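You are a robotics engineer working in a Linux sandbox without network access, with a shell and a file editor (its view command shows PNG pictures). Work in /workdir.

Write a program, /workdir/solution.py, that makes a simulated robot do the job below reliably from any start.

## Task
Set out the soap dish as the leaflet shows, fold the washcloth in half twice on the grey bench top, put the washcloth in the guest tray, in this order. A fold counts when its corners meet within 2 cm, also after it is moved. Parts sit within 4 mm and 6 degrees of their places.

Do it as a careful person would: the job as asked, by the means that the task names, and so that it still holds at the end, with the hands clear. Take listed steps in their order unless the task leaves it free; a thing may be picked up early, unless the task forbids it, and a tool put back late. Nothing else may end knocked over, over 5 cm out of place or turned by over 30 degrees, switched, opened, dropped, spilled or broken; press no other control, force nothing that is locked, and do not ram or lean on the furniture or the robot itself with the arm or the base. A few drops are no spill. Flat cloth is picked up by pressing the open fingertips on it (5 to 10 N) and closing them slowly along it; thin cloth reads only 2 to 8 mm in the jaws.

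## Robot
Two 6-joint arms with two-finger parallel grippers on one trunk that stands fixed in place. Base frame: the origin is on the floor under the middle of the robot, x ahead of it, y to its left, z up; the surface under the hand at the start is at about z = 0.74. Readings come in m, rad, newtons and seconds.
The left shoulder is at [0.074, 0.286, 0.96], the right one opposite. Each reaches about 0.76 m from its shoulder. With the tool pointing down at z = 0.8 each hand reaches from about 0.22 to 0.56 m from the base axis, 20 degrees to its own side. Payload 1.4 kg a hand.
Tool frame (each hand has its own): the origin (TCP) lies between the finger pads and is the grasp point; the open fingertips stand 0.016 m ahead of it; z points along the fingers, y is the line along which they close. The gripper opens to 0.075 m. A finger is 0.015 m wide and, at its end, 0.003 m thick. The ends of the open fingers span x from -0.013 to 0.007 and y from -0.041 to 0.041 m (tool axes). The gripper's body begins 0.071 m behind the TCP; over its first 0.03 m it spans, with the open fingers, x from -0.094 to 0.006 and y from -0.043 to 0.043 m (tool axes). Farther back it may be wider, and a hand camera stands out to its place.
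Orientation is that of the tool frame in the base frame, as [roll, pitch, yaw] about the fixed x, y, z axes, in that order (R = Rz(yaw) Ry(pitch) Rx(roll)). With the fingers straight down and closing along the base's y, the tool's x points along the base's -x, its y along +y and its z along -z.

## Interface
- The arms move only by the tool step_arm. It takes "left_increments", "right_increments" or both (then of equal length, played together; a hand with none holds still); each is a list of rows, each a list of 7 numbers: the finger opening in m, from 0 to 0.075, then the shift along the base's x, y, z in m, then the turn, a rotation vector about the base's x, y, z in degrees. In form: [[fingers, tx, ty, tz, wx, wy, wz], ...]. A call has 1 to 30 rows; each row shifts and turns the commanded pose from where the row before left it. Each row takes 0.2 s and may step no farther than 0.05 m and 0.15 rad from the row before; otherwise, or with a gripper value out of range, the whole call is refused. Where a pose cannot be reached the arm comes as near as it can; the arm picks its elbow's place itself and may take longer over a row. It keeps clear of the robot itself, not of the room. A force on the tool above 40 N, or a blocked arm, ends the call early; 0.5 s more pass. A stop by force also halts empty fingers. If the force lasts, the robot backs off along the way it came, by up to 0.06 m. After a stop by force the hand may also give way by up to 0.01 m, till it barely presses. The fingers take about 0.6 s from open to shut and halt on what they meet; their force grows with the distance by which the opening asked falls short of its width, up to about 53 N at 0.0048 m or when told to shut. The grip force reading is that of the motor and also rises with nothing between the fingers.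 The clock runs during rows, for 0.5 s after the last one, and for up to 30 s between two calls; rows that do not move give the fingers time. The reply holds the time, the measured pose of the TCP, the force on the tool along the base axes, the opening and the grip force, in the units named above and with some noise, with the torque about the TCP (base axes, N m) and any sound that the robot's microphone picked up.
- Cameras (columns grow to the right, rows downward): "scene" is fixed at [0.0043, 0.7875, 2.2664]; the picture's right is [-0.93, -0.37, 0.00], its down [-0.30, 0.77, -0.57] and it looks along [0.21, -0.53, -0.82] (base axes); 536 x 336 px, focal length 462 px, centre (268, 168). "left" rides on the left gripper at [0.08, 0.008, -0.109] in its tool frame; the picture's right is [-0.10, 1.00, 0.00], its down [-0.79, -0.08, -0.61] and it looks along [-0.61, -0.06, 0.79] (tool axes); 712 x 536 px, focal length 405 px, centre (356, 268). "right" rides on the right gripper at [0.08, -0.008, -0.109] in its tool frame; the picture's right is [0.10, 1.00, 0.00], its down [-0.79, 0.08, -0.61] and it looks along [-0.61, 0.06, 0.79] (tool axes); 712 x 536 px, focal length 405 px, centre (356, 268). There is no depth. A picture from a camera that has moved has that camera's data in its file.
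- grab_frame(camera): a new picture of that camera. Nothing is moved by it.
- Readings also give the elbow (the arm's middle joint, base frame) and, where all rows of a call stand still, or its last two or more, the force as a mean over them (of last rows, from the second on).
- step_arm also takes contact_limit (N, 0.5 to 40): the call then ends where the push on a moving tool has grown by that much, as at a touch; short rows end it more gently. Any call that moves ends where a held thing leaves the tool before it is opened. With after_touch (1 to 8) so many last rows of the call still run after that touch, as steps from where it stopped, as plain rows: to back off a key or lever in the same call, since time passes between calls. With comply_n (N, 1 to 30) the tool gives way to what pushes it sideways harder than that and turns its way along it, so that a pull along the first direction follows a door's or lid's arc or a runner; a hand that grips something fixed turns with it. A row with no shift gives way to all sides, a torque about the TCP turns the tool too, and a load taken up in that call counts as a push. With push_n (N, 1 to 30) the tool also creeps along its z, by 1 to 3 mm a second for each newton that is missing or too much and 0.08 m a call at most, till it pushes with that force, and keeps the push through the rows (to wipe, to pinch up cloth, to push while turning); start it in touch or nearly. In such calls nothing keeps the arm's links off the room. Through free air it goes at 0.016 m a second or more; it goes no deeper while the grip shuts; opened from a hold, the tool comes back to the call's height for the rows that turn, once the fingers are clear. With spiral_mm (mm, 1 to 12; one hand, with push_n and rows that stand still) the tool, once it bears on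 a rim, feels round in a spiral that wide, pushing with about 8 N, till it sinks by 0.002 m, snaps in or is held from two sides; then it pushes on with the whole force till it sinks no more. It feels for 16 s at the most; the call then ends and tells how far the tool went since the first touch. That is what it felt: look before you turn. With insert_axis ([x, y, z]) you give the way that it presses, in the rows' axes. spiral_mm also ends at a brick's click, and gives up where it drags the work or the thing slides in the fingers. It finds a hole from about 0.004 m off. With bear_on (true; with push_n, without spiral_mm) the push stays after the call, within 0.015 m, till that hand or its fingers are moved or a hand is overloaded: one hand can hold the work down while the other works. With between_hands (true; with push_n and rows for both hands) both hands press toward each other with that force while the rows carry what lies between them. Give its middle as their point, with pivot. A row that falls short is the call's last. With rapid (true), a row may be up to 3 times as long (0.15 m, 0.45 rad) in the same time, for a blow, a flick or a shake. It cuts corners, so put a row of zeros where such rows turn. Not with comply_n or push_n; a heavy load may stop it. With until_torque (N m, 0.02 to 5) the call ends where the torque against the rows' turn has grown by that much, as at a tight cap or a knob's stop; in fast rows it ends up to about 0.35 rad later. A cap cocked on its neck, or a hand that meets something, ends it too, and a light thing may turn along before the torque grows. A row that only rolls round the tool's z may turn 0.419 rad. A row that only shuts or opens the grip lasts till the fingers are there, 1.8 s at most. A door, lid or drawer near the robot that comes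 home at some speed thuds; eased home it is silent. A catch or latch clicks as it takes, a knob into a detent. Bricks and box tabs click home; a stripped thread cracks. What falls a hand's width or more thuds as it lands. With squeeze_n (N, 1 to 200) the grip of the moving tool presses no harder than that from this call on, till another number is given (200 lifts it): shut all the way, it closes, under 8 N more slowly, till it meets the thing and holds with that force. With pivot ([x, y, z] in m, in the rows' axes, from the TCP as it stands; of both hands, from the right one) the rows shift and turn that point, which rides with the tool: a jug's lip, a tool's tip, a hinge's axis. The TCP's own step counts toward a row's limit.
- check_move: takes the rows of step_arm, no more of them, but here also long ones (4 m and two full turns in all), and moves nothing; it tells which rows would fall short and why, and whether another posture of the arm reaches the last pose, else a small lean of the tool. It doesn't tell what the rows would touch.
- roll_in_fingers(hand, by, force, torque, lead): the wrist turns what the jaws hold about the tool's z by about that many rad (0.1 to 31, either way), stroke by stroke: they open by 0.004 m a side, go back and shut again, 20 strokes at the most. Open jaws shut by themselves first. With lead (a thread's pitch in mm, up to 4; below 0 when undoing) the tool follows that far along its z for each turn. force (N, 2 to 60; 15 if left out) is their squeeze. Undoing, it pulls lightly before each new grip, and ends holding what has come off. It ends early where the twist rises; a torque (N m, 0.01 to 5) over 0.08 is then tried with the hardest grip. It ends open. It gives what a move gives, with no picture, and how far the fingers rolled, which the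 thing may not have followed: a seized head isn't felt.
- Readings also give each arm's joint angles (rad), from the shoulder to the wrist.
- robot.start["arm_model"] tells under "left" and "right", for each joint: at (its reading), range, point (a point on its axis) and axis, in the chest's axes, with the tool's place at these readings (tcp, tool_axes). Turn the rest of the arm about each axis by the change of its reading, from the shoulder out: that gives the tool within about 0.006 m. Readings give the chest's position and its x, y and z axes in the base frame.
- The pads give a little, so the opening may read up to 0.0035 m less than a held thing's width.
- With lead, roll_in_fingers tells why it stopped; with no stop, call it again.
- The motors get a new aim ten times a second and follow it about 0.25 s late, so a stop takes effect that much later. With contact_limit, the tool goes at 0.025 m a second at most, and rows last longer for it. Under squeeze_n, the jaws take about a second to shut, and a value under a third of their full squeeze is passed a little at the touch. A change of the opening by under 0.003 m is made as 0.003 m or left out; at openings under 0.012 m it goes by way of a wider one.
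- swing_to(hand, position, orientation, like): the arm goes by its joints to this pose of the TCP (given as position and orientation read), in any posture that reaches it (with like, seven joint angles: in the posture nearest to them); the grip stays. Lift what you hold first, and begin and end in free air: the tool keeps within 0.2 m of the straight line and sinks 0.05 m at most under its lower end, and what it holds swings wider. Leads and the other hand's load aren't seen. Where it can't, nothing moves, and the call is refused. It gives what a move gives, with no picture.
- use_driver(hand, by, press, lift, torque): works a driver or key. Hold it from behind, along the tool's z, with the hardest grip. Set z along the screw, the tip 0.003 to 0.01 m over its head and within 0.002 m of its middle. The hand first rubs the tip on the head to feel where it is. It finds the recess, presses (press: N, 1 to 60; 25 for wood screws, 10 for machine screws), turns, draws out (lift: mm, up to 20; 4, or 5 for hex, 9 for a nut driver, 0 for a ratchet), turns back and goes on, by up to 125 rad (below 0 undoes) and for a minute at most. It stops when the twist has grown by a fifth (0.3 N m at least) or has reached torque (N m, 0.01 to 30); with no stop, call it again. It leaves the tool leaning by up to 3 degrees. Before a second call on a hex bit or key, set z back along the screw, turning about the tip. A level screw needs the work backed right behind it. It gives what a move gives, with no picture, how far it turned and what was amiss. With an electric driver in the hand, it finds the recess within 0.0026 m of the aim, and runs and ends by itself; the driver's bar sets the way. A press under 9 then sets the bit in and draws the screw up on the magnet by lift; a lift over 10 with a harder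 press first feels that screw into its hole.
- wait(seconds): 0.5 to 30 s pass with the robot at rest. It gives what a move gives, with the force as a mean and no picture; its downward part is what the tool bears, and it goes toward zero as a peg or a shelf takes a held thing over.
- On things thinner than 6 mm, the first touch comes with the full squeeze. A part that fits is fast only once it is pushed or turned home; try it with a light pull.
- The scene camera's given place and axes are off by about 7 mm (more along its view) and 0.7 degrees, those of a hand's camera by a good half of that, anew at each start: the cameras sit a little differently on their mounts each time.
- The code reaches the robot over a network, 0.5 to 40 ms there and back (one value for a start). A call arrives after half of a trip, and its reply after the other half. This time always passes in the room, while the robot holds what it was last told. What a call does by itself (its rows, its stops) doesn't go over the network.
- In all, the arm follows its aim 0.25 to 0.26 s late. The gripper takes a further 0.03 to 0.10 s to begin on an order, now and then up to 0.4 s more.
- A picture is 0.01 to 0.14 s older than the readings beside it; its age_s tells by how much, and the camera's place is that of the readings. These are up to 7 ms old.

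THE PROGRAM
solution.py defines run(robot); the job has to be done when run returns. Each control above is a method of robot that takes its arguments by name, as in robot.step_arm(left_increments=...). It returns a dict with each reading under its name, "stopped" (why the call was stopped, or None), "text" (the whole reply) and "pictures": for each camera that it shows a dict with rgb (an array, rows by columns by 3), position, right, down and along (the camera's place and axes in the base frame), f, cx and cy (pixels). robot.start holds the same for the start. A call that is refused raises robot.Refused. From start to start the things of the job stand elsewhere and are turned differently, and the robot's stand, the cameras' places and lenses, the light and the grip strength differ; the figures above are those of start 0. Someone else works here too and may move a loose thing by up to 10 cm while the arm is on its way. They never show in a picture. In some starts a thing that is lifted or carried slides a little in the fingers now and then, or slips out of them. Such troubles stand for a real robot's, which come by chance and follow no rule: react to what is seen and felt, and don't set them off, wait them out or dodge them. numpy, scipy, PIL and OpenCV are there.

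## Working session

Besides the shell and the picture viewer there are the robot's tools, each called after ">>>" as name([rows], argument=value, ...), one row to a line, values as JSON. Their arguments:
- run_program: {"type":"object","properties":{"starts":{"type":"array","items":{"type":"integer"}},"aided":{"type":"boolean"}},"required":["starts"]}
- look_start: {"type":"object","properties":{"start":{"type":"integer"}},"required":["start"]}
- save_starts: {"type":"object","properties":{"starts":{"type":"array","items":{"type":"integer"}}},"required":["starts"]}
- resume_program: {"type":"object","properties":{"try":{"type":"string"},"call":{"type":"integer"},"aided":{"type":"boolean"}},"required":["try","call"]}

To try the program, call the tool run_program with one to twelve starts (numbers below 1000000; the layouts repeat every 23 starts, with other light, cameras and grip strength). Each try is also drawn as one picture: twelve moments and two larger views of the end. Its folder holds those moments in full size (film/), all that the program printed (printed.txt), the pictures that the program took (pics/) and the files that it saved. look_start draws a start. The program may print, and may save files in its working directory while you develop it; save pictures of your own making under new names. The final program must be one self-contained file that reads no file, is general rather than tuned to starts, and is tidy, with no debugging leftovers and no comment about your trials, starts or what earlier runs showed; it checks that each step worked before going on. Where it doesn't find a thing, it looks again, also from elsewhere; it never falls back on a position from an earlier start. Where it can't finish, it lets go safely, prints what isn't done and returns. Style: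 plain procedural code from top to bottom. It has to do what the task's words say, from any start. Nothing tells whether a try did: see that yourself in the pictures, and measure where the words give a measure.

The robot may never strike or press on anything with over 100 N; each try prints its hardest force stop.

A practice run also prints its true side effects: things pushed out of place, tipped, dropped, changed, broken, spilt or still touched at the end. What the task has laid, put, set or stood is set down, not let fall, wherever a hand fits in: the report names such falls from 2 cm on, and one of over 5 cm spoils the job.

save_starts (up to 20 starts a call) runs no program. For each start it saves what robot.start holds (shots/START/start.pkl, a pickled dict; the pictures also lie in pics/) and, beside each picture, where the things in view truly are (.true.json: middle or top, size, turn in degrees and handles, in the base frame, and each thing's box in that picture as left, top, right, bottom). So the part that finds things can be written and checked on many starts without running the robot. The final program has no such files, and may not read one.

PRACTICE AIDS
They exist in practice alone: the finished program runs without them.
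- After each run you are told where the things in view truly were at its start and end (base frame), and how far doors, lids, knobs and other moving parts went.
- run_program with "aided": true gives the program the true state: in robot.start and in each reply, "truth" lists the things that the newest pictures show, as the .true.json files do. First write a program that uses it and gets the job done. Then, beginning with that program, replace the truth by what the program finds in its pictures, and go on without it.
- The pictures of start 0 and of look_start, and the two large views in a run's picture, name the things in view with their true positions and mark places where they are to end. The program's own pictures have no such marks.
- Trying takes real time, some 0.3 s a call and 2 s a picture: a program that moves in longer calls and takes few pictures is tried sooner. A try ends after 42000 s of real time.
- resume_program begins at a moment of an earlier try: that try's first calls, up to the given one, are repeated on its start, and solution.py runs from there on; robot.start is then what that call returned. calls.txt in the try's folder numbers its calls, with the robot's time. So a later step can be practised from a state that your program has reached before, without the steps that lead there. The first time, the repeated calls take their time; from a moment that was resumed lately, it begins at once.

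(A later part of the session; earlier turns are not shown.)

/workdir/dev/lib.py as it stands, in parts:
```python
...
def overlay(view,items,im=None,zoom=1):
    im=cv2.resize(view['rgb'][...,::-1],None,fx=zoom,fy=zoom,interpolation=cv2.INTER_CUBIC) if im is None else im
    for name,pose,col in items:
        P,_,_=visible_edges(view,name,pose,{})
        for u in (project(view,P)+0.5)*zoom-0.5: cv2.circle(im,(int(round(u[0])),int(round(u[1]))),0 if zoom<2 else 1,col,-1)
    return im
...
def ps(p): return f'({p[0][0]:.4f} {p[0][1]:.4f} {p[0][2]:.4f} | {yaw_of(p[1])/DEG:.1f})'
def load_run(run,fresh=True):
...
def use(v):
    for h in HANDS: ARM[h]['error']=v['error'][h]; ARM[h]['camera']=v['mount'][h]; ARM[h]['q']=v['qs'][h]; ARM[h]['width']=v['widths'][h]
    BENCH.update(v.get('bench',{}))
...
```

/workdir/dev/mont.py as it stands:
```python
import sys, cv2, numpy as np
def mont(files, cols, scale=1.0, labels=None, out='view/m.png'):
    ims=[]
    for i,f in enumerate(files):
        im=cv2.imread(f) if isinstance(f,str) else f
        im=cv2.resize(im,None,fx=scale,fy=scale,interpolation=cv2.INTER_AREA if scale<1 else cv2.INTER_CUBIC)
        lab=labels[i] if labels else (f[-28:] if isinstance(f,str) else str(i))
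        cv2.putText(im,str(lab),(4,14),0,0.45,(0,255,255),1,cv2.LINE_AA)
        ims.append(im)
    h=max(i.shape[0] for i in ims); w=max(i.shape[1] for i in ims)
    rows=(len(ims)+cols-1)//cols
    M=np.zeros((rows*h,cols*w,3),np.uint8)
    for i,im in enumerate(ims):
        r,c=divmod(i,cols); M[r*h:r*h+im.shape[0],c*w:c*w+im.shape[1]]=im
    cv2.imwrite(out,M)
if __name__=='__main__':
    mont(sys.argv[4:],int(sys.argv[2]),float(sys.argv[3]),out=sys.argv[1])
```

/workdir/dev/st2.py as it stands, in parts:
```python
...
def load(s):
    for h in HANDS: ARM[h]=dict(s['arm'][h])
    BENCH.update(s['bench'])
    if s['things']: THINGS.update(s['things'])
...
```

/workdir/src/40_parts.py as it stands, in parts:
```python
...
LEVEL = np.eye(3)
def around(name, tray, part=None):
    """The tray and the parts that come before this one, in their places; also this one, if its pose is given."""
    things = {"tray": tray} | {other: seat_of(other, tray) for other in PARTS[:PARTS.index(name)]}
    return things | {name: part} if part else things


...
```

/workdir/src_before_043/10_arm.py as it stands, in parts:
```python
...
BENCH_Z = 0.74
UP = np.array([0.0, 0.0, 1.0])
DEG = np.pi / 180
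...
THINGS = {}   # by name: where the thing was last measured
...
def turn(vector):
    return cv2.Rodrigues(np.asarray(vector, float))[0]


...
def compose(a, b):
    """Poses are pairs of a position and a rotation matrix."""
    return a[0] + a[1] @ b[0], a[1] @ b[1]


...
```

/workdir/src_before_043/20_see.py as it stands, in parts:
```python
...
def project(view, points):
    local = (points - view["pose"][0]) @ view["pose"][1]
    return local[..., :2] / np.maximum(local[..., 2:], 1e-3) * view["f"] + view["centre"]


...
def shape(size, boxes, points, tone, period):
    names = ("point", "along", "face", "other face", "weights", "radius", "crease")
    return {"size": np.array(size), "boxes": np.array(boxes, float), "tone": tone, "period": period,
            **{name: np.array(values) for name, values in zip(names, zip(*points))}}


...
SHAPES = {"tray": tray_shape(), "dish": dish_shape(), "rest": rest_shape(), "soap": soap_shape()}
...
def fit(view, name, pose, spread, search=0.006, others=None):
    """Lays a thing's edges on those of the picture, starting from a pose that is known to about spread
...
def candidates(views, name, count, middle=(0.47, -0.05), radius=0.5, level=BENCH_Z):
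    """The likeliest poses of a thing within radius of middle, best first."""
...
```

View /workdir/view/m.png

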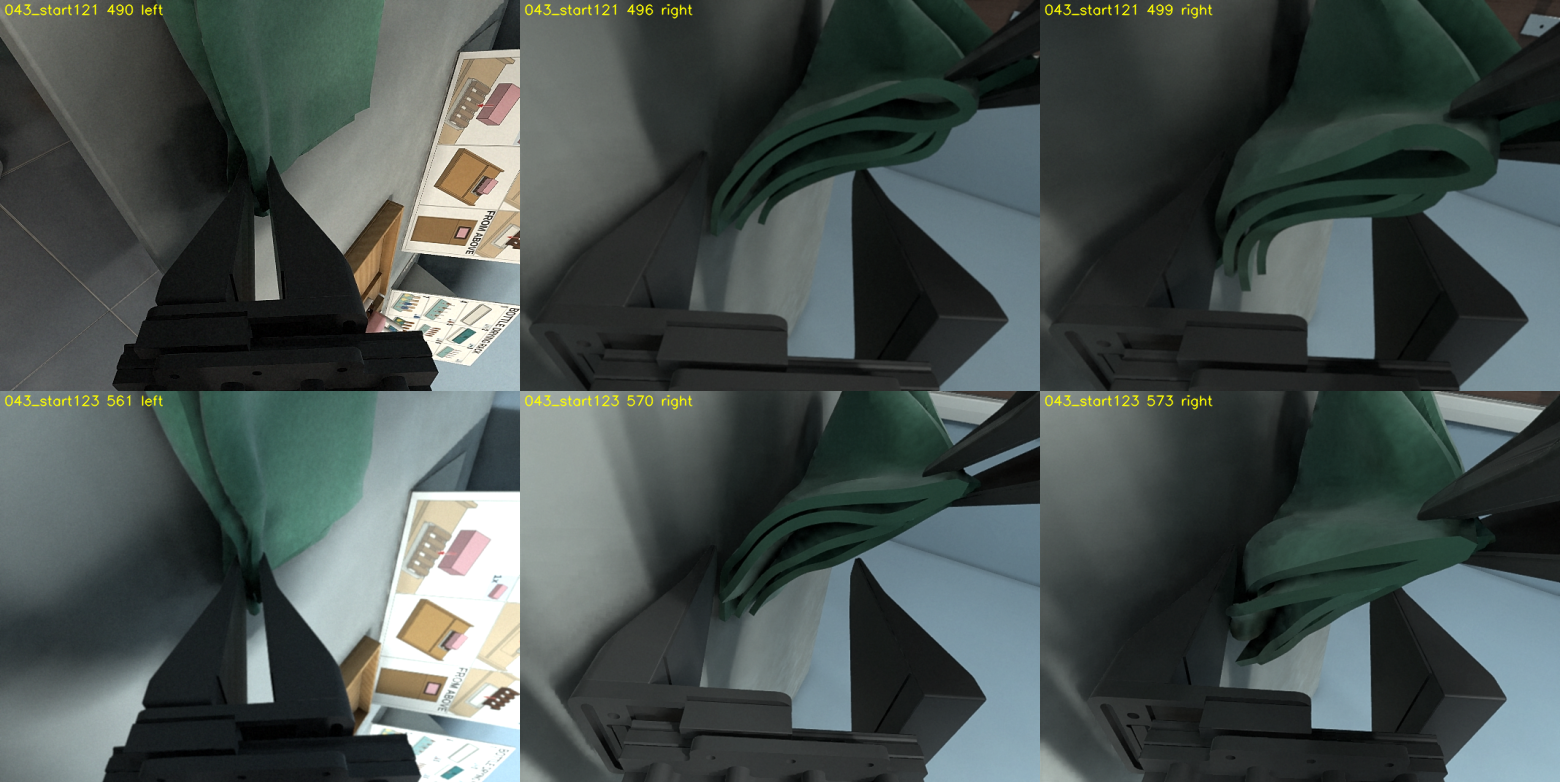

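```bash
cd /workdir; awk '/CHECKPOINT dish/{f=1} f' runs/043_start126/dbg.txt | grep -v "^\[.*\] fits" | cut -c1-190 | head -60; echo ======; awk '/CHECKPOINT half/{f=1} f' runs/043_start122/dbg.txt | cut -c1-200 | head -8; grep "BOX 1" runs/043_start122/dbg.txt
```

```text
[134] CHECKPOINT dish call 134 cpu 20.3119
[134] WALL 8 sim 215.2000
[134] plan rest [(11.1, 'right', 30, None), (inf, 'left', -20, '(0.3200 -0.3400 0.7400 | 0.0)'), (7.8, 'right', 35, '(0.3600 -0.1600 0.7400 | 150.0)')]
[142] new mark rest 1441.7152 [ 0.6291 -0.1324  0.8257] [ 0.6132 -0.0675  0.7691]
[145] plan rest [(10.9, 'right', 30, None), (inf, 'left', -20, '(0.3200 -0.3400 0.7400 | 0.0)'), (7.9, 'right', 35, '(0.3600 -0.1600 0.7400 | 150.0)')]
[149] take rest (0.6263 -0.1291 0.7409 | 47.8) hand (0.6222 -0.1321 0.7963 | -133.2)
[153] take rest (0.6260 -0.1289 0.7411 | 47.7) hand (0.6271 -0.1292 0.7788 | -132.2)
[159] grip at [-1.2061 -0.0141 -2.0684] 0.0024
[160] width 0.0465
[163] held rest [0.6067 0.2227 2.7626] [-0.3427 -0.0881 -0.3378]
[164] STOP stopped in row 13 (right hand): the held thing left the tool; the commanded pose is now the measured one ["right joints allow a turn about the tool's z of: [1.571, -2.618]"]
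[200] candidate rest 0.4775 (0.4560 -0.1560 0.7400 | 156.0)
[200] candidate rest 0.2320 (0.4160 -0.1500 0.7400 | 0.0)
[200] candidate rest 0.2258 (0.4920 -0.1740 0.7400 | 144.0)
[200] candidate rest 0.1779 (0.3520 -0.5320 0.7400 | 150.0)
[233] candidate rest 0.5224 (0.4540 -0.1520 0.7400 | 156.0)
[233] candidate rest 0.2722 (0.4900 -0.1700 0.7400 | 150.0)
[233] candidate rest 0.2344 (0.4140 -0.1480 0.7400 | 0.0)
[233] candidate rest 0.1591 (0.3120 -0.5080 0.7400 | 150.0)
[266] candidate rest 0.4076 (0.4560 -0.1580 0.7400 | 0.0)
[266] candidate rest 0.2424 (0.4920 -0.1760 0.7400 | 138.0)
[266] candidate rest 0.1834 (0.4200 -0.1400 0.7400 | 168.0)
[266] candidate rest 0.1503 (0.4580 -0.1980 0.7400 | 60.0)
[293] SUMMARY arcH no rest wall 20
======
[410] CHECKPOINT half call 410 cpu 34.0768
[410] WALL 57 sim 672.7000
[410] pairs [(-0.1, [0.466, 0.211], [0.471, -0.066], 1), (5.8, [0.466, 0.211], [0.472, -0.031], 1), (6.1, [0.466, 0.211], [0.473, -0.001], 1)]
[414] corner left (array([0.4667, 0.2051]), 224, 1.5) ('(0.4472 0.1919 0.7400 | 89.1)', -90)
[416] over l: along -0.5 across -0.4 z 10.6 tilt 0.00 yaw -0.1 w 29.9 | 
[418] pressed l: along -0.9 across -0.6 z 6.9 tilt -0.12 yaw 0.1 w 29.9 | 
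[419] closed l: along -2.0 across -0.5 z 6.6 tilt -0.32 yaw 0.3 w 3.4 | 
[422] CLOTH aside [[446, 207, 9], [463, -58, 8], [455, -58, 3], [455, 210, 3]] d03 11 d12 9 d01 266 d23 268 d02 265 d13 268 open 0.4800 top 0.0310 w [0.0031, 0.0] t 693.4000
[409] BOX 1 (0.4024 0.0710 0.7400 | 0.9) size [139. 280.] stray 14 gaps [5. 3. 2. 1.] corners [[335, -72], [475, -65], [469, 209], [331, 212]] 0.5264 
[504] BOX 1 (0.3993 0.0708 0.7400 | 3.4) size [139. 282.] stray 8 gaps [0. 4. 3. 2.] corners [[338, -76], [476, -64], [461, 215], [322, 208]] 0.5304 
```

View /workdir/runs/043_start126/film.png

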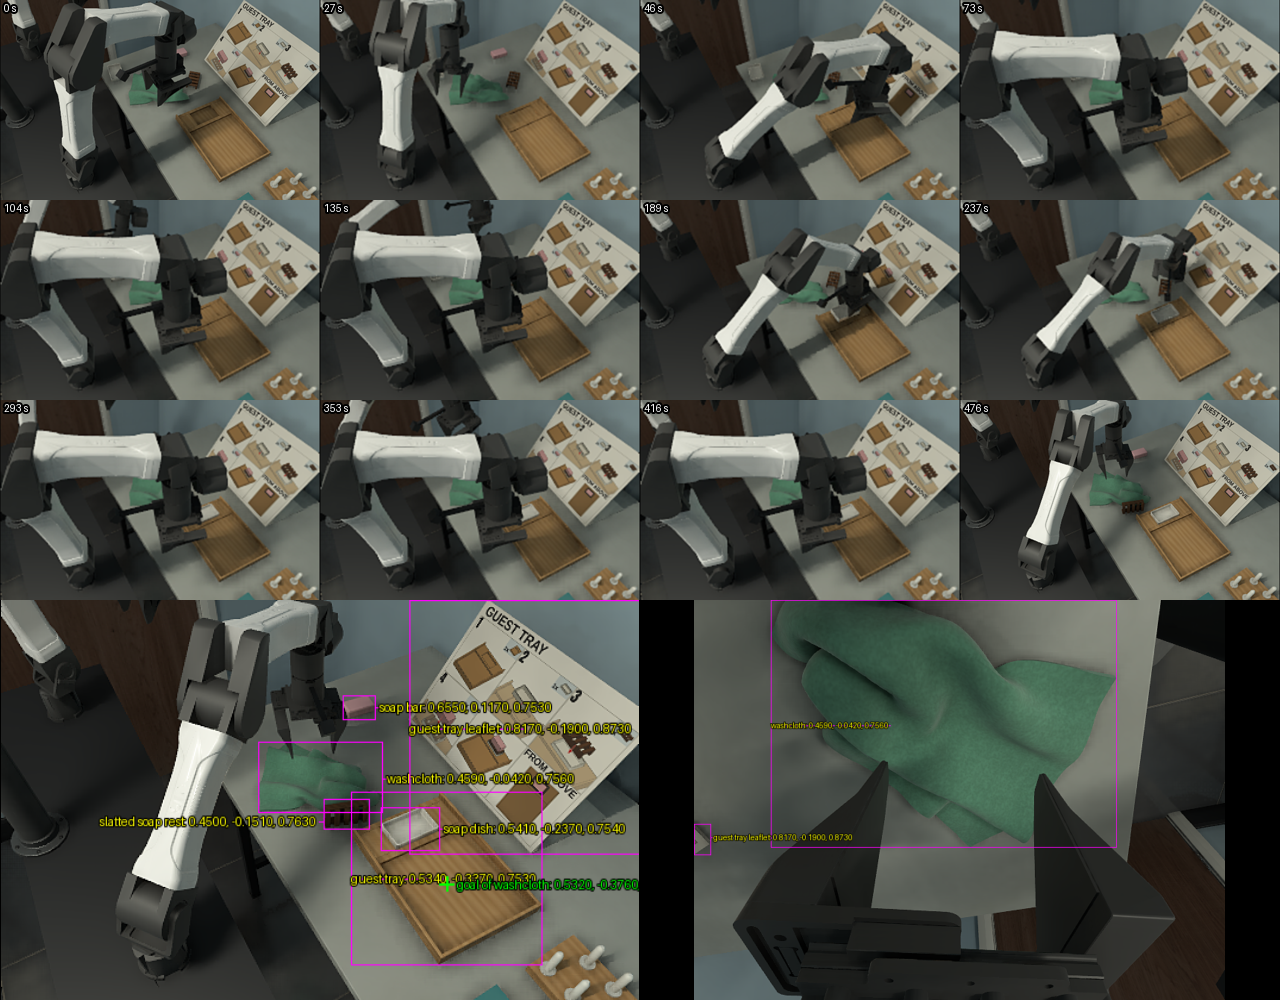

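```bash
cd /workdir; awk '/CHECKPOINT survey/{f=1} /CHECKPOINT dish/{exit} f' runs/043_start117/dbg.txt | grep -E "plan|STOP|seated|width|take|draw|aslant|set on" | cut -c1-170 | head -70; grep -c "left the tool" runs/04[123]_start*/dbg.txt | grep -v ":0" | tr '\n' ' '
```

```text
[85] plan dish [(9.5, 'right', 25, None), (8.0, 'left', 10, '(0.3600 -0.1000 0.7400 | 120.0)'), (9.5, 'right', 25, '(0.3600 -0.1200 0.7400 | 150.0)')]
[89] take dish (0.3419 0.1879 0.7402 | 76.9) hand (0.3407 0.1909 0.7921 | 77.4)
[93] take dish (0.3426 0.1882 0.7404 | 76.9) hand (0.3422 0.1882 0.7728 | 76.9)
[96] width 0.0573
[104] set on bench 0.0003
[106] plan dish [(4.2, 'right', -15, None), (8.2, 'left', 15, '(0.3600 -0.1000 0.7400 | 120.0)'), (7.7, 'right', 5, '(0.3600 -0.1200 0.7400 | 105.0)')]
[111] take dish (0.3577 -0.0984 0.7392 | 120.0) hand (0.3601 -0.1011 0.7957 | -60.3)
[115] take dish (0.3579 -0.0981 0.7389 | 120.0) hand (0.3587 -0.0977 0.7696 | -60.2)
[120] width 0.0575
[167] seated dish 2 [0.7  0.56 0.82 0.42 0.36 0.3 ] [6.9571 0.6191 3.989 ] [-0.1118 -4.8134  0.2822] TRUE [7.3 0.2 0. ] yaw 0.0 tilt 5
[167] plan dish [(5.3, 'right', -20, None)]
[170] take dish (0.6092 -0.3489 0.7505 | -118.3) hand (0.6125 -0.3480 0.8055 | 63.2)
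[174] take dish (0.6096 -0.3477 0.7526 | -118.8) hand (0.6105 -0.3492 0.7834 | 62.6)
[177] width 0.0575
[205] STOP stopped in row 2 (right hand): the held thing left the tool; the commanded pose is now the measured one ["right joints allow a turn about the tool's z of: [0.1
[219] seated dish 2 [0.13 0.11 0.13 0.16 0.17 0.16] [-1.7658  5.3687  4.6993] [ 7.7809 -0.2174 -0.0653] TRUE [10.2 34.2  8. ] yaw 0.0 tilt 0
[235] found aslant dish (0.6420 -0.3655 0.7514 | 62.1) 1.4297
[235] plan dish [(inf, 'right', -20, None), (inf, 'left', -20, '(0.3400 -0.2200 0.7400 | 0.0)'), (inf, 'right', -20, '(0.3400 -0.2200 0.7400 | 0.0)')]
[235] draws [(14.3, 'right', [-0.076, -0.048], False), (14.3, 'right', [-0.067, -0.021], False), (14.4, 'right', [-0.07, -0.003], False)]
[245] draw dish right [-0.0762 -0.0478 -0.0021] (0.6315 -0.3781 0.7593 | -116.9) [ 0.6317 -0.3781  0.761 ] [ 0.3225 -0.0449 -0.9455]
[246] drawn (0.5712 -0.4141 0.7607 | -114.6)
[255] found aslant dish (0.5944 -0.3889 0.7531 | 61.7) 0.2923
[255] plan dish [(4.2, 'right', -20, None), (inf, 'left', -20, '(0.3400 -0.2200 0.7400 | 0.0)'), (9.5, 'right', -5, '(0.3600 -0.1000 0.7400 | 120.0)')]
[259] take dish (0.5922 -0.3870 0.7547 | 61.8) hand (0.5940 -0.3865 0.8149 | 61.9)
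[268] take dish (0.5929 -0.3867 0.7558 | 62.0) hand (0.5915 -0.3871 0.7881 | 61.8)
[274] width 0.0571
[309] seated dish 2 [0.75 0.83 0.58 0.62 0.37 0.52] [ 1.4225 -2.7367  4.3049] [-0.8174 -0.3475 -0.5076] TRUE [0.6 0.2 0. ] yaw -1.0 tilt 0
[309] plan dish [(5.9, 'right', -15, None)]
[312] take dish (0.6114 -0.3399 0.7459 | -118.4) hand (0.6147 -0.3408 0.8041 | 62.1)
[319] take dish (0.6118 -0.3394 0.7471 | -118.3) hand (0.6116 -0.3398 0.7755 | 62.5)
[325] width 0.0573
[372] seated dish 2 [0.69 0.73 0.83 0.37 0.31 0.4 ] [ 3.632  -0.0601  3.9794] [-0.2703 -4.729   0.7547] TRUE [ 2.  -0.5  0. ] yaw 1.0 tilt 5
[372] plan dish [(2.2, 'right', -10, None)]
[375] take dish (0.5850 -0.3601 0.7503 | -118.7) hand (0.5884 -0.3588 0.8088 | 61.7)
[379] take dish (0.5860 -0.3617 0.7533 | -119.3) hand (0.5843 -0.3595 0.7804 | 61.3)
[384] width 0.0573
[457] seated dish 2 [0.32 0.75 0.34 0.41 0.3  0.22] [0.5314 5.1588 7.9655] [-0.2545  0.2458  0.9617] TRUE [0.5 4.3 8. ] yaw 1.0 tilt 0
[457] plan dish [(2.2, 'right', -10, None)]
[460] take dish (0.5908 -0.3597 0.7545 | -118.4) hand (0.5923 -0.3580 0.8099 | 61.9)
[464] take dish (0.5912 -0.3604 0.7540 | -118.5) hand (0.5911 -0.3595 0.7856 | 61.4)
[466] width 0.0573
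[467] STOP stopped in row 5 (right hand): the held thing left the tool; the commanded pose is now the measured one ["right joints allow a turn about the tool's z of: [0.1
[479] seated dish 2 [0.32 0.42 0.35 0.26 0.67 0.31] [0.9033 4.8347 5.7044] [ 8.3739 -2.2855  2.3979] TRUE [0.2 0.7 0. ] yaw 1.0 tilt 9
[479] plan dish [(1.5, 'right', -5, None)]
[482] take dish (0.5889 -0.3616 0.7543 | -118.8) hand (0.5928 -0.3585 0.8126 | 63.5)
[486] take dish (0.5889 -0.3616 0.7543 | -118.8) hand (0.5884 -0.3620 0.7845 | 61.1)
[488] width 0.0588
[537] seated dish 2 [0.87 0.6  0.65 0.68 0.38 0.56] [-0.1832 -0.5602  0.2581] [-0.1321  0.1648 -0.2024] TRUE [ 0.7 -0.2  0. ] yaw -1.0 tilt 0
runs/041_start70/dbg.txt:2 runs/041_start74/dbg.txt:1 runs/041_start76/dbg.txt:4 runs/041_start77/dbg.txt:3 runs/041_start79/dbg.txt:1 runs/041_start83/dbg.txt:1 runs/041_start85/dbg.txt:2 runs/041_start87/dbg.txt:1 runs/041_start89/dbg.txt:5 runs/041_start90/dbg.txt:1 runs/042_start101/dbg.txt:2 runs/042_start104/dbg.txt:2 runs/042_start105/dbg.txt:2 runs/042_start107/dbg.txt:1 runs/042_start109/dbg.txt:1 runs/042_start111/dbg.txt:1 runs/042_start114/dbg.txt:1 runs/042_start90/dbg.txt:4 runs/042_start94/dbg.txt:1 runs/042_start96/dbg.txt:1 runs/042_start98/dbg.txt:2 runs/043_start116/dbg.txt:2 runs/043_start117/dbg.txt:3 runs/043_start118/dbg.txt:1 runs/043_start120/dbg.txt:3 runs/043_start123/dbg.txt:2 runs/043_start124/dbg.txt:4 runs/043_start126/dbg.txt:1 runs/043_start96/dbg.txt:3 
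```

```bash
cd /workdir; sed -n '/^def send/,$p' src/10_arm.py
```

```text
def send(rows, **options):
    """Plays rows for one or both hands and tells whether they ran in full."""
    count = len(next(iter(rows.values())))
    for first in range(0, count, 30):
        lists = {hand + "_increments": np.asarray(part[first:first + 30], float).tolist()
                 for hand, part in rows.items()}
        reply = ROBOT["link"].step_arm(**lists, **options)
        take_reading(reply)
        if reply["stopped"] or "out of reach" in reply["text"]:
            for hand in rows:
                forget_lead(hand)
            return False
    return True


def still_rows(openings):
    return [[opening, 0, 0, 0, 0, 0, 0] for opening in openings]


def rows_along(hand, commands):
    """Rows that take the hand's command through these joint angles."""
    arm = ARM[hand]
    poses = [chain(hand, q)[0] for q in [arm["q"] + arm["lead"], *commands]]
    return np.array([np.r_[arm["grip"], b[0] - a[0], turn_of(b[1] @ a[1].T) / DEG] for a, b in zip(poses, poses[1:])])


def send_commands(commands, rest=1, **options):
    rows = {hand: rows_along(hand, path) for hand, path in commands.items()}
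    sizes = np.max([np.maximum(np.linalg.norm(r[:, 1:4], axis=1) / 0.049, np.linalg.norm(r[:, 4:], axis=1) / 8.4)
                    for r in rows.values()], axis=0)
    pieces = sizes.astype(int) + 1
    for hand, part in rows.items():
        part[:, 1:] /= pieces[:, None]
        rows[hand] = list(np.repeat(part, pieces, axis=0)) + still_rows([ARM[hand]["grip"]] * rest)
    if not send(rows, **options):
        return False
    for hand, path in commands.items():
        ARM[hand]["lead"] = path[-1] - ARM[hand]["q"]
    return True


def follow(paths, touching=False, push=0.0, rest=1, **options):
    """Takes the joints along these paths. Each command leads its joint by what friction holds back,
    and by as much more as presses the fingertips down with the force push."""
    commands, ways, biases, before = {}, {}, {}, {hand: ARM[hand]["q"] for hand in paths}
    for hand, path in paths.items():
        aim, lead, way = ARM[hand]["q"], ARM[hand]["lead"] - ARM[hand]["bias"], np.zeros(6)
        biases[hand] = -push * tip_pose(hand, path[-1], True)[1][2, :6] / STIFFNESS
        commands[hand] = []
        for q in path:
            moves = abs(q - aim) > 0.0015
            way = np.where(moves, np.sign(q - aim), way)
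            pull = np.clip(way * lead, 0.85 * FRICTION, 2.5 * FRICTION) if len(path) == 1 else FRICTION
            lead = np.where(moves, way * pull, lead)
            aim = np.where(moves, q, aim)
            commands[hand].append(aim + lead + biases[hand])
        ways[hand] = way
    if not send_commands(commands, rest, **options):
        return False
    for hand in paths:
        arm = ARM[hand]
        arm["bias"] = biases[hand]
        if not touching and not push:
            gone = abs(arm["q"] - before[hand]) * (ways[hand] != 0)
            trust = (gone > 0.004) * np.where(arm["unsure"], 1.0, np.where(gone > 0.1, 0.6, 0.2))
            arm["lead"] += trust * (ways[hand] * FRICTION - arm["lead"])
            arm["unsure"] &= trust == 0
    return True


def eased(count):
    """Fractions of a move that starts briskly and ends gently."""
    share = np.arange(1, count + 1) / count
    return np.sin(share * np.pi / 2) if count > 2 else share


def between(a, b, share):
    return a[0] + share * (b[0] - a[0]), turn(share * turn_of(b[1] @ a[1].T)) @ a[1]


def move(targets, step=0.025, within=None, **options):
    """Moves the fingertips in straight lines; with within, goes on until they are that near."""
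    starts = {hand: hand_pose(hand) for hand in targets}
    count = 1 + int(max(max(np.linalg.norm(pose[0] - starts[hand][0]) / step,
                            np.linalg.norm(turn_of(pose[1] @ starts[hand][1].T)) / 0.1)
                        for hand, pose in targets.items()))
    done = follow({hand: joints_for(hand, [between(starts[hand], pose, s) for s in eased(count)])[0]
                   for hand, pose in targets.items()}, **options)
    for hand, pose in targets.items() if within else ():
        settle(hand, pose, within)
    return done


def miss(hand, pose):
    return apart(hand_pose(hand), pose)


def nudge(hand, point, shift, yaw=0.0):
    """Shifts a point that rides with the hand by a little, and turns it. The wrist sticks least, so it does
    the work; the shoulder joins in only to change the height."""
    pose, twists = tip_pose(hand, ARM[hand]["q"], True)
    speeds = np.r_[twists[:3, :6] + np.cross(twists[3:, :6].T, point - pose[0]).T, twists[5:, :6]]
    aims, joints = ([0, 1, 2, 3], [1, 3, 4, 5]) if shift[2] else ([0, 1, 3], [3, 4, 5])
    q, (low, high) = ARM[hand]["q"].copy(), ARM[hand]["range"].T
    q[joints] += np.linalg.solve(speeds[np.ix_(aims, joints)], np.r_[shift, yaw][aims])
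    if (q < low - 0.005).any() or (q > high + 0.005).any():
        q = joints_for(hand, [(pose[0] + shift, yaw_matrix(yaw) @ pose[1])])[0][0]
    return follow({hand: [np.clip(q, low, high)]})


def settle(hand, pose, within):
    """Makes up for what the fingertips still miss of a pose near by, till they are about this near to it."""
    for slack in within * np.array([1, 1, 1, 1.3, 1.7, 2.5]):
        now = hand_pose(hand)
        shift, twist = pose[0] - now[0], turn_of(pose[1] @ now[1].T)
        if np.linalg.norm(shift) > 0.016 or np.linalg.norm(twist[:2]) > 25 * slack:
            follow({hand: joints_for(hand, [pose])[0]})
        elif np.linalg.norm([*shift, 0.04 * twist[2]]) > slack:
            nudge(hand, now[0], shift * [1, 1, abs(shift[2]) > 0.7 * slack], twist[2])
        else:
            break


def press(hands, force):
    """Lowers the fingertips onto what is just beneath them, and presses with this force."""
    for _ in range(5):
        before = {hand: hand_pose(hand) for hand in hands}
        follow({hand: joints_for(hand, [raised(before[hand], -0.001)])[0] for hand in hands}, push=force, rest=0)
        if all(before[hand][0][2] - hand_pose(hand)[0][2] < 0.0015 for hand in hands):
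            break


def travel(hand, pose, height=0.0):
    """Goes to a pose by the joints; on the way the fingertips keep above height and both ends."""
    for _ in range(3):
        now, width = hand_pose(hand), ARM[hand]["width"]
        far = np.linalg.norm((pose[0] - now[0])[:2]) > 0.03 or np.linalg.norm(turn_of(pose[1] @ now[1].T)) > 0.4
        floor = max(min(now[0][2], pose[0][2]), height if far else 0.0)
        stops = [ARM[hand]["q"]] + [lifted_joints(hand, end, floor) for end in (now, pose)]
        stops.append(joints_for(hand, [pose])[0][0])
        path = []
        for leg, (a, b) in enumerate(zip(stops, stops[1:])):
            size = np.max(abs(b - a) / [0.08, 0.08, 0.1, 0.12, 0.12, 0.13])
            for share in eased(int(size * 1.3) + 2) if size > 0.02 else ():
                q = a + share * (b - a)
                path.append(lifted_joints(hand, tip_pose(hand, q), floor) if leg == 1 else q)
        if not path or follow({hand: path}, rest=2):
            return True
        if ARM[hand]["grip"] == 0 and ARM[hand]["width"] < 0.7 * width:
            break   # what it held is gone
    return False


def lifted_joints(hand, pose, floor=0.0):
    """Joint angles for this pose, raised to floor if lower. The tool tips outwards to spare the arm,
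    and stays short of a place that is too far even so."""
    position = np.r_[pose[0][:2], max(pose[0][2], floor)]
    away, tips = unit((position - ARM[hand]["point"][0]) * [1, 1, 0]), np.arange(0, 1.2, 0.01)
    axes = Rotation.from_rotvec(np.outer(tips, np.cross(away, UP))).as_matrix() @ pose[1]
    for short in np.arange(0, 0.3, 0.01):
        q, room = joints_for(hand, [(position - short * away, tool) for tool in axes])
        stretched = q[:, 2] <= ARM[hand]["range"][2, 0]
        if not stretched.all():
            break
    return q[np.argmin(tips + 20 * np.maximum(-room, 0) + np.maximum(0.85 - q[:, 2], 0) + 100 * stretched)]


def set_grip(hand, opening, rows=4, **options):
    ARM[hand]["grip"] = opening
    return any(send({hand: still_rows([opening] * rows)}, **options) for _ in range(3))


def back_off(hand, height=0.05):
    move({hand: tip_pose(hand, lifted_joints(hand, raised(hand_pose(hand), height)))}, 0.012)


def park(hand):
    """Takes the arm out to its own side, clear of the other one."""
    yaw = (0.35 if hand == "left" else -0.35)
    pose = np.r_[ARM[hand]["point"][0][:2], 0.98] + 0.22 * heading(yaw), tool_axes(yaw, 5 * DEG)
    if np.linalg.norm(hand_pose(hand)[0] - pose[0]) > 0.04:
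        travel(hand, pose, 0.87)
```

```bash
cd /workdir; sed -n '/^def sight/,$p' src/30_survey.py; sed -n '/^def on_wood/,/^def tune_to/p' src/20_see.py | head -220
```

```text
def sight(hand, name, guess, distance, *angles, **options):
    """Goes to look at a thing on the bench, and notes it if it is there."""
    view = go_look(hand, guess[0] + 0.01 * UP, distance, *angles, **options)
    found = measure(view, name, guess, 0.07)
    if found:
        note_sight(view, name, found)
    return found and view


def overview(hand, shift=0.0):
    """Pictures of this hand's half of the work place."""
    side = 1 if hand == "left" else -1
    views = [go_look(hand, np.array([x, side * y, BENCH_Z]), distance, swing * side + shift, lean, above=14 * DEG, floor=0.89)
             for x, y, distance, swing, lean in ((0.27, 0.15, 0.33, -0.3, -0.4), (0.50, 0.26, 0.43, 0.0, 0.0),
                                                 (0.55, 0.0, 0.45, 0.2, 0.1))]
    return [view for view in views if view]


def confirm(name, guess):
    """Whether the thing stands on the bench top at the guess, in two pictures from different sides."""
    if name != "tray" and on_wood(guess[0]):
        return False
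    hand = "right" if name == "tray" else nearest_hand(guess[0])
    distance, floor = (0.32, 0.85) if name == "tray" else (0.23, 0.82)
    known = THINGS.pop(name, None), MARKS.pop(name, None), len(SIGHTS)
    if known[1] and apart(known[0], guess) < 0.01:
        THINGS[name], MARKS[name] = known[:2]
    if sight(hand, name, guess, distance, -20 * DEG, floor=floor):
        mark = MARKS[name]
        for swing in (40 * DEG, -55 * DEG):
            if sight(hand, name, THINGS[name], distance, swing, floor=floor) and MARKS[name] is mark:
                return True
    del SIGHTS[known[2]:]
    THINGS.pop(name, None)
    MARKS.pop(name, None)
    return False


def find(name, views=()):
    """Looks for a thing on the bench: where it was, in these views, then in new ones from elsewhere."""
    if name in THINGS and confirm(name, levelled(THINGS[name], BENCH_Z)):
        return True
    for shift in (None, 0.0, 0.6, -0.6):
        if shift is not None:
            views = overview("left", shift) + overview("right", shift) + [look("scene")]
        for guess in candidates(views, name, 4) if views else []:
            if confirm(name, guess):
                return True
    return False


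def bench_edge(views, axis, inner, outer, across):
    """The first long straight edge of the grey top on the way from inner to outer along this axis."""
    along = np.arange(inner, outer, np.sign(outer - inner) * CELL)
    grid = np.stack(np.meshgrid(along, np.arange(*across, CELL), indexing="ij"), -1)[..., ::1 - 2 * axis]
    total, weight = 0.0, 15.0
    for view in views:
        light, shown = from_above(view, view["log"], BENCH_Z, grid)
        grey = from_above(view, colourful(view), BENCH_Z, grid)[0] < 0.12
        shown = (shown[4:] > 0) & (shown[:-4] > 0) & grey[:-4]
        step = np.clip((light[4:] - light[:-4]) / 0.2, -1, 1) * shown[..., None]
        total, weight = total + abs(step.sum(1)).max(1), weight + shown.sum(1)
    score = ndimage.gaussian_filter1d(total / weight, 1.5)
    peaks = (score == ndimage.maximum_filter1d(score, 15)) & (score > 0.65 * score.max())
    dbg("edge", axis, along[2:-2][peaks], score[peaks], score[:max(1, peaks.argmax() - 8)].max())
    return along[2 + peaks.argmax()]


def beside(name):
    """For each cell of the grid, about how far it lies outside a thing."""
    position, axes = THINGS[name]
    return (abs((GRID - position[:2]) @ axes[:2, :2]) - SHAPES[name]["size"][:2] / 2).max(2)


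def map_bench(views):
    """Notes the bench top's edges, and the cells on which something coloured other than the known things lies."""
    total, weight = 0.0, 0.01
    for view in views:
        colour, shown = from_above(refresh(view), colourful(view), BENCH_Z + 0.005)
        total, weight = total + shown * (colour > 0.15), weight + shown
    BENCH["taken"] = (total / weight > 0.6) & (np.min([beside(name) for name in THINGS], axis=0) > 0.015)
    BENCH["front"] = bench_edge(views, 0, 0.38, 0.12, (-0.45, 0.2))
    BENCH["left"] = bench_edge(views, 1, 0.15, 0.55, (BENCH["front"] + 0.02, 0.75))


def survey():
    """Calibrates the cameras and arms on the tray and the parts, and finds the bench top's edges."""
    views = {hand: overview(hand) for hand in HANDS}
    park("right")
    scene = look("scene")
    for hand in HANDS:
        calibrate_camera(hand, views[hand])
    if not find("tray", [refresh(view) for view in views["left"] + views["right"]] + [scene]):
        return False
    for hand, stands in (("right", ((0.30, 45, 10, 12), (0.26, 0, 10, -15), (0.28, -50, 0, 0), (0.33, -40, -25, 12))),
                         ("left", ((0.42, 0, -20, 0), (0.36, 25, -10, 12), (0.34, -35, -10, -12), (0.28, -10, 0, 0)))):
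        for distance, *angles in stands:
            view = sight(hand, "tray", THINGS["tray"], distance, *np.array(angles) * DEG, floor=0.88 if hand == "left" else 0.85)
            views[hand] += [view] if view else []
    for hand in HANDS:
        calibrate_camera(hand, views[hand])
    calibrate()
    views = views["left"] + views["right"]
    map_bench(views)
    for name in PARTS:
        if not find(name, [refresh(view) for view in views] + [scene]):
            return False
    for hand in HANDS:
        for name in PARTS:
            if hand != nearest_hand(THINGS[name][0]):
                sight(hand, name, THINGS[name], 0.25, floor=0.85)
    map_bench(views)
    return True
def on_wood(point):
    """Whether a part at this point has the tray's wood around it, and not the bench top or the dish."""
    local = ((point - THINGS["tray"][0]) @ THINGS["tray"][1])[:2]
    return (abs(local) < SHAPES["tray"]["size"][:2] / 2).all() and np.linalg.norm(local - [0, POCKET_Y]) > 0.035


def visible_edges(view, name, pose, others):
    """The points of a thing's edges that this view shows, with their outward normals and colour weights."""
    form = SHAPES[name]
    eye = pose[1].T @ (view["pose"][0] - pose[0])
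    sight = unit(form["point"] - eye)
    normal = unit(np.cross(form["along"], sight))
    outline = (sight * form["face"]).sum(1) * (sight * form["other face"]).sum(1) < 0
    outwards = np.where(form["crease"][:, None], form["other face"], form["face"] + form["other face"])
    normal *= np.sign((normal * outwards).sum(1))[:, None]
    points = form["point"] + normal * form["radius"][:, None]
    beside = points + normal * (0.0004 + 0.45 * form["radius"][:, None])
    if name == "dish":
        hidden = rays_hit(form["boxes"], eye, beside, 0, 1.02)
    else:
        hidden = rays_hit(form["boxes"], eye, beside + normal * 0.001, 0, 9) | rays_hit(form["boxes"], eye, beside, 0, 9)
    covered = rays_hit(form["boxes"], eye, points + 0.0004 * Z, 0, 0.995)
    shown = np.where(form["crease"], ~covered, outline & ~hidden)
    points, normal = pose[0] + points[shown] @ pose[1].T, normal[shown] @ pose[1].T
    pixels = project(view, points)
    height, width = view["blind"].shape
    free = (pixels > 4).all(1) & (pixels < [width - 5, height - 5]).all(1)
    free &= (points - view["pose"][0]) @ view["pose"][1][:, 2] > 0.03
    free[free] &= ~view["blind"][pixels[free, 1].astype(int), pixels[free, 0].astype(int)]
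    for other, (position, axes) in others.items():
        boxes = SHAPES[other]["boxes"] + np.array([[-1, -1, 0], [1, 1, 1]]) * (0.0 if other == "tray" else 0.0012)
        free &= ~rays_hit(boxes, axes.T @ (view["pose"][0] - position), (points - position) @ axes, 0, 1)
    weights = form["weights"][shown][free]
    return points[free], normal[free], 0 * weights + BROWN_ON_WOOD if name == "rest" and on_wood(pose[0]) else weights


def edge_profiles(view, name, pose, others, reach):
    """For each visible edge point: how sharply the thing's colour ends along its normal, in steps of half
    a pixel, how many pixels the point moves that way when the thing shifts or turns, and how far the
    brighter side seems to spill over the edge."""
    points, normals, weights = visible_edges(view, name, pose, others)
    if len(points) < 15:
        return None
    pixels = project(view, points)
    across = (project(view, points + 1e-4 * normals) - pixels) / 1e-4
    levers, directions = (points - pose[0]) @ pose[1], normals @ pose[1]
    slopes = np.c_[directions, np.cross(levers, directions)] * np.linalg.norm(across, axis=1)[:, None]
    steps = np.arange(-reach - 1.5, reach + 1.6, 0.5)
    line = pixels[:, None] + unit(across)[:, None] * steps[:, None]
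    along = unit(across)[:, None, ::-1] * [1, -1]
    colours = np.mean([sample(view["log"], line + along * shift) for shift in (-2.4, -1.2, 0, 1.2, 2.4)], axis=0)
    falls = np.pad(colours[:, :-4] - colours[:, 4:], ((0, 0), (2, 2), (0, 0)))
    fall = (falls * weights[:, None]).sum(2)
    fall[sample(view["blind"].astype(np.float32), line) > 0] = 0
    return steps, fall, slopes, BLOOM * (falls * abs(weights[:, None])).sum(2) / abs(weights).sum(1)[:, None]


def edge_offsets(steps, fall, bloom, reach):
    """How far from each point the picture's edge lies, in pixels; NaN where none shows."""
    best = np.clip((fall * np.exp(-0.5 * (steps / reach) ** 2)).argmax(1), 3, len(steps) - 4)
    before, peak, after = (fall[np.arange(len(best)), best + i] for i in (-1, 0, 1))
    offsets = steps[best] + 0.25 * np.clip((before - after) / np.minimum(before - 2 * peak + after, -1e-6), -1, 1)
    offsets -= bloom[np.arange(len(best)), best]
    return np.where((peak > 0.06) & (before > 0) & (after > 0) & (peak >= np.maximum(before, after)), offsets, np.nan)


def best_shift(view, name, pose, spread, search, others):
    """Tries all small shifts and level turns of a thing, and gives the pose at which most edges meet."""
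    sight = (pose[0] - view["pose"][0]) @ pose[1]
    edges = edge_profiles(view, name, pose, others, 1.5 * search * view["f"] / np.linalg.norm(sight) + 8)
    if not edges:
        return pose
    steps, fall, slopes, _ = edges
    shifts = np.linspace(-search, search, 17)
    x, y, depth, yaw = (a.ravel() for a in np.meshgrid(shifts, shifts, np.linspace(-2, 2, 5) * spread[2],
                                                       np.linspace(-5, 5, 9) * DEG))
    moves = np.c_[np.c_[x, y, 0 * x] + np.outer(depth, sight / max(abs(sight[2]), 0.6 * np.linalg.norm(sight))),
                  np.outer(yaw, Z)]
    index = np.clip(np.round((moves @ slopes.T - steps[0]) * 2).astype(int), 0, len(steps) - 1)
    best = moves[np.tanh(fall / 0.2)[np.arange(len(fall)), index].sum(1).argmax()]
    return compose(pose, (best[:3], turn(best[3:])))


def fit(view, name, pose, spread, search=0.006, others=None):
    """Lays a thing's edges on those of the picture, starting from a pose that is known to about spread
    (shift and turn in its own axes). Gives the pose, the share of edge points that fit and their normal
    equations, or None if too little of it shows."""
    prior, others, reach = pose, others or {}, 3.5
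    if name == "tray":
        reach = max(reach, search * view["f"] / np.linalg.norm(pose[0] - view["pose"][0]))
    else:
        pose = best_shift(view, name, pose, spread, search, others)
    for reach in [max(2.5, reach * 0.7 ** i) for i in range(3 + int(np.log(reach / 2.5) / 0.357))]:
        edges = edge_profiles(view, name, pose, others, reach)
        if not edges:
            return None
        offsets = edge_offsets(*edges[:2], edges[3], reach)
        found = ~np.isnan(offsets)
        offsets, slopes = offsets[found], edges[2][found]
        away = np.r_[pose[1].T @ (pose[0] - prior[0]), turn_of(prior[1].T @ pose[1])]
        step = np.zeros(6)
        for width in np.array([1.0, 0.5, 0.3, 0.25, 0.25]) * reach:
            weight = 1 / (1 + ((offsets - slopes @ step) / width) ** 2) ** 2 / max(1.0, reach / 4) ** 2
            normal = slopes.T @ (slopes * weight[:, None])
            step = np.linalg.solve(normal + np.diag(spread ** -2.0), slopes.T @ (weight * offsets) - away / spread ** 2)
        pose = compose(pose, (step[:3], turn(step[3:])))
    rest = offsets - slopes @ step
    near = abs(rest) < np.maximum(1.0, 0.0005 * np.linalg.norm(slopes[:, :3], axis=1))
    return {"pose": pose, "share": near.sum() / len(found), "count": len(found),
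            "normal": normal, "pull": slopes.T @ (weight * rest)}


def least_share(name, place):
    """The share of its edges that has to fit for a thing to count as seen."""
    return 0.5 if name != "rest" else 0.32 if on_wood(place) else 0.42


def best_fit(view, name, starts, spread, search, others, share, count):
    """The best of the fits from these starts, if it has at least this share of at least so many points."""
    fits = [fit(view, name, start, spread, search, others) for start in starts]
    dbg("fits", name, view["camera"], [f and (round(float(f["share"]), 2), f["count"]) for f in fits])
    return max((f for f in fits if f and f["share"] > share and f["count"] > count),
               key=lambda f: f["share"], default=None)


# ------------------------------------------------------------------ searching the bench

CELL = 0.002


def grid_over(low, high, cell=CELL):
    return np.stack(np.meshgrid(*(np.arange(a, b, cell) for a, b in zip(low, high)), indexing="ij"), -1)


GRID = grid_over((0.12, -0.70), (0.86, 0.56))


def bench_margin(points):
    """How far these points lie inside the bench top's front and left edges."""
    return np.minimum(points[..., 0] - BENCH.get("front", 0.0), BENCH.get("left", 1.0) - points[..., 1])


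def from_above(view, image, z, grid=GRID):
    """An image redrawn on a grid at the level z, and how well the view shows each cell."""
    points = np.dstack([grid, np.full(grid.shape[:2], z)])
    pixels = project(view, points)
    clear = np.pad(~view["blind"][2:-2, 2:-2], 2).astype(np.float32)
    rays = points - view["pose"][0]
    steep = -rays[..., 2] / np.linalg.norm(rays, axis=2)
    shown = (sample(clear, pixels) > 0.99) & (rays @ view["pose"][1][:, 2] > 0.03) & (steep > 0.3)
    return sample(image, pixels), (shown * steep ** 2).astype(np.float32)


def colourful(view):
    """How far each pixel's colour is from the bench top's grey."""
    tint = cv2.blur(view["log"] - view["log"].mean(2, keepdims=True), (3, 3))
    some = tint[::4, ::4][~view["blind"][::4, ::4]]
    return np.linalg.norm(tint - np.median(some[np.linalg.norm(some, axis=1) <= np.percentile(np.linalg.norm(some, axis=1), 40)], axis=0), axis=2)


def evidence(views, name, level, grid):
    """For each cell, between -1 and 1: whether it looks like this thing, standing at that level."""
    form, total, weight = SHAPES[name], 0.0, 0.15
    for view in views:
        if form["tone"]:
            weights, threshold = form["tone"]
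            tone, shown = from_above(view, shade(view, weights), level + form["size"][2] * 0.6, grid)
            vote = np.clip((tone - threshold) / (0.4 * threshold), -1, 1)
            if name == "rest":
                light, _ = from_above(view, shade(view, BRIGHT), level + form["size"][2] * 0.6, grid)
                usual = np.percentile(light[shown > 0], 70) if shown.any() else 0.0
                hue, _ = from_above(view, shade(view, PINK), level + form["size"][2] * 0.6, grid)
                vote = np.minimum(vote, np.clip(np.minimum((usual - 0.35 - light) / 0.15, (hue + 0.15) / 0.1), -1, 1))
        else:
            light, shown = from_above(view, shade(view, WHITE), level + form["size"][2], grid)
            ridge = cv2.morphologyEx(light, cv2.MORPH_TOPHAT, np.ones((6, 6), np.uint8))
            vote = cv2.dilate(np.clip(ridge / 0.07 - 1, -1, 1), np.ones((3, 3), np.uint8))
            vote[from_above(view, colourful(view), level + form["size"][2], grid)[0] > 0.15] = -1
        total, weight = total + vote * shown, weight + shown
    return (total / weight).astype(np.float32)


def template(name, yaw):
    size = SHAPES[name]["size"]
    half = int((np.hypot(size[0], size[1]) / 2 + 0.03) / CELL)
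    cells = np.stack(np.meshgrid(*[np.arange(-half, half + 1) * CELL] * 2, indexing="ij"), -1)
    outside = (abs(cells @ yaw_matrix(yaw)[:2, :2]) - size[:2] / 2).max(2)
    if name == "dish":
        on, off = abs(outside + 0.0015) < 0.002, (abs(outside + 0.0015) > 0.009) & (outside < 0.018)
    else:
        on, off = outside < 0, (outside > 0.006) & (outside < 0.022)
    return (on / on.sum() - off / off.sum()).astype(np.float32) / 2


def candidates(views, name, count, middle=(0.47, -0.05), radius=0.5, level=BENCH_Z):
    """The likeliest poses of a thing within radius of middle, best first."""
    span = radius + SHAPES[name]["size"][:2].max()
    grid = grid_over(np.maximum(np.array(middle[:2]) - span, GRID[0, 0]),
                     np.minimum(np.array(middle[:2]) + span, GRID[-1, -1]))
    votes = evidence(views, name, level, grid)
    yaws = np.arange(0, np.pi, 6 * DEG)
    scores = np.array([cv2.filter2D(votes, -1, template(name, yaw), borderType=cv2.BORDER_CONSTANT) for yaw in yaws])
    allowed = (np.linalg.norm(grid - middle[:2], axis=2) < radius) & (bench_margin(grid) > 0)
    best, poses = np.where(allowed, scores.max(0), -1), []
    while len(poses) < count and best.max() > 0.12:
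        i, j = np.unravel_index(best.argmax(), best.shape)
        poses.append(flat_pose(*grid[i, j], level, yaws[scores[:, i, j].argmax()]))
        dbg("candidate", name, best[i, j], ps(poses[-1])) if radius > 0.2 else 0
        best[np.linalg.norm(grid - grid[i, j], axis=2) < 0.04] = -1
    return poses


# ------------------------------------------------------------------ calibration

def is_calibrated(hand):
    return sum(sight["hand"] == hand for sight in SIGHTS) >= 4


def note_sight(view, name, found):
    """Keeps a measurement of a thing that lies on the bench; it is one landmark until it is moved."""
```

```bash
cd /workdir/dev; cat > /tmp/t126.py <<'E'
import sys,time; sys.path.insert(0,'/workdir/dev')
exec(open('/workdir/dev/lib.py').read())
V=load_run('043_start126')
st=pickle.load(open('/workdir/runs/043_start126/state_dish.pkl','rb'))
T=[s for s in st if isinstance(s,dict) and 'tray' in s and 'dish' in s and isinstance(s['tray'],tuple) and len(s['tray'])==2 and np.shape(s['tray'][1])==(3,3)][0]
THINGS.update(T); dbg=lambda *a: None
ims=[]; place=np.r_[0.456,-0.156,0.75]; name='rest'
for v in V:
    if v['n']<164 or v['camera']=='scene': continue
    u=project(v,place[None])[0]
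    if not (60<u[0]<650 and 40<u[1]<380 and np.linalg.norm(v['pose'][0]-place)<0.3): continue
    use(v); size=SHAPES[name]['size']
    G=candidates([v],name,1,place,0.05,BENCH_Z+0.02)
    if not G: print(v['n'],'none'); continue
    out=[]
    for a in (0,0.6,-0.6,np.pi/2,-np.pi/2,np.pi):
        R=turn(a*X); up=(abs(R[2])@size)/2
        start=compose((np.r_[G[0][0][:2],BENCH_Z+0.004],G[0][1]),(up*UP-R@(size[2]/2*UP),R))
        f=fit(v,name,start,np.r_[0.008,0.008,0.006,6*DEG,6*DEG,5*DEG],0.007,around(name,THINGS['tray']))
        out.append((f['share'] if f else 0,f))
    b=max(out,key=lambda o:o[0])[1]
    print(v['n'],ps(G[0]),[round(float(o[0]),2) for o in out],b['pose'][1][:,2].round(2),compose(b['pose'],(size[2]/2*UP,LEVEL))[0])
    im=overlay(v,[('rest',b['pose'],(0,255,255))],zoom=2); c=(u*2).astype(int); im=cv2.copyMakeBorder(im,250,250,250,250,0)[c[1]:c[1]+500,c[0]:c[0]+500]; ims.append(np.clip(im*1.4,0,255).astype(np.uint8))
print([t for t in V[-1]['truth'].values() if 'rest' in t['name']])
mont(ims[:6],3,1.0,['']*6,'/workdir/view/m.png')
E
timeout 300 python3 /tmp/t126.py
```

```text
167 (0.4620 -0.1720 0.7600 | 162.0) [0.18, 0.14, 0.29, 0.27, 0.08, 0.26] [-0.22 -0.51  0.83] [ 0.4653 -0.1748  0.7663]
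173 (0.4440 -0.1680 0.7600 | 162.0) [0.22, 0.15, 0.22, 0.51, 0.09, 0.17] [0.35 0.94 0.  ] [ 0.4414 -0.1715  0.7671]
176 (0.4480 -0.1540 0.7600 | 0.0) [0.08, 0.09, 0.11, 0.15, 0.11, 0.09] [-0.05 -1.   -0.  ] [ 0.4444 -0.155   0.7697]
179 (0.4440 -0.1660 0.7600 | 156.0) [0.18, 0.18, 0.16, 0.22, 0.08, 0.15] [ 0.36  0.93 -0.01] [ 0.4452 -0.1597  0.7687]
203 (0.4480 -0.1560 0.7600 | 0.0) [0.04, 0.09, 0.08, 0.15, 0.08, 0.06] [ 0.03 -1.    0.03] [ 0.4424 -0.1576  0.7687]
206 (0.4460 -0.1520 0.7600 | 0.0) [0.05, 0.06, 0.06, 0.17, 0.1, 0.07] [-0.03 -1.   -0.01] [ 0.445  -0.1536  0.7634]
209 (0.4500 -0.1600 0.7600 | 0.0) [0.12, 0.07, 0.1, 0.17, 0.11, 0.08] [ 0.03 -1.    0.03] [ 0.4478 -0.1586  0.7618]
236 (0.4480 -0.1540 0.7600 | 0.0) [0.05, 0.08, 0.08, 0.13, 0.09, 0.07] [-0.02 -1.    0.01] [ 0.4434 -0.153   0.7634]
239 (0.4500 -0.1580 0.7600 | 0.0) [0.14, 0.05, 0.08, 0.13, 0.14, 0.06] [-0.05  1.   -0.02] [ 0.4476 -0.1584  0.767 ]
242 (0.4440 -0.1500 0.7600 | 0.0) [0.06, 0.04, 0.07, 0.1, 0.11, 0.07] [0.02 1.   0.01] [ 0.4428 -0.1502  0.7687]
269 (0.4480 -0.1560 0.7600 | 0.0) [0.06, 0.06, 0.06, 0.14, 0.06, 0.04] [-0.   -1.   -0.02] [ 0.4477 -0.1566  0.7617]
272 (0.4500 -0.1580 0.7600 | 0.0) [0.11, 0.08, 0.1, 0.18, 0.15, 0.1] [-0.02 -1.   -0.02] [ 0.4482 -0.1586  0.762 ]
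275 (0.4460 -0.1500 0.7600 | 0.0) [0.06, 0.09, 0.06, 0.15, 0.06, 0.07] [ 0.06 -1.    0.  ] [ 0.4454 -0.1479  0.7669]
281 (0.4420 -0.1580 0.7600 | 162.0) [0.17, 0.18, 0.23, 0.32, 0.57, 0.18] [-0.33 -0.94 -0.03] [ 0.4468 -0.1541  0.7606]
290 (0.4480 -0.1560 0.7600 | 0.0) [0.1, 0.08, 0.25, 0.1, 0.14, 0.14] [0.03 0.48 0.88] [ 0.4477 -0.1599  0.7643]
[{'name': 'slatted soap rest', 'centre': [0.45, -0.151, 0.763], 'size': [0.084, 0.047, 0.022], 'yaw': 161.0, 'tilt': 90, 'foot_top_z': [0.74, 0.787]}]
```

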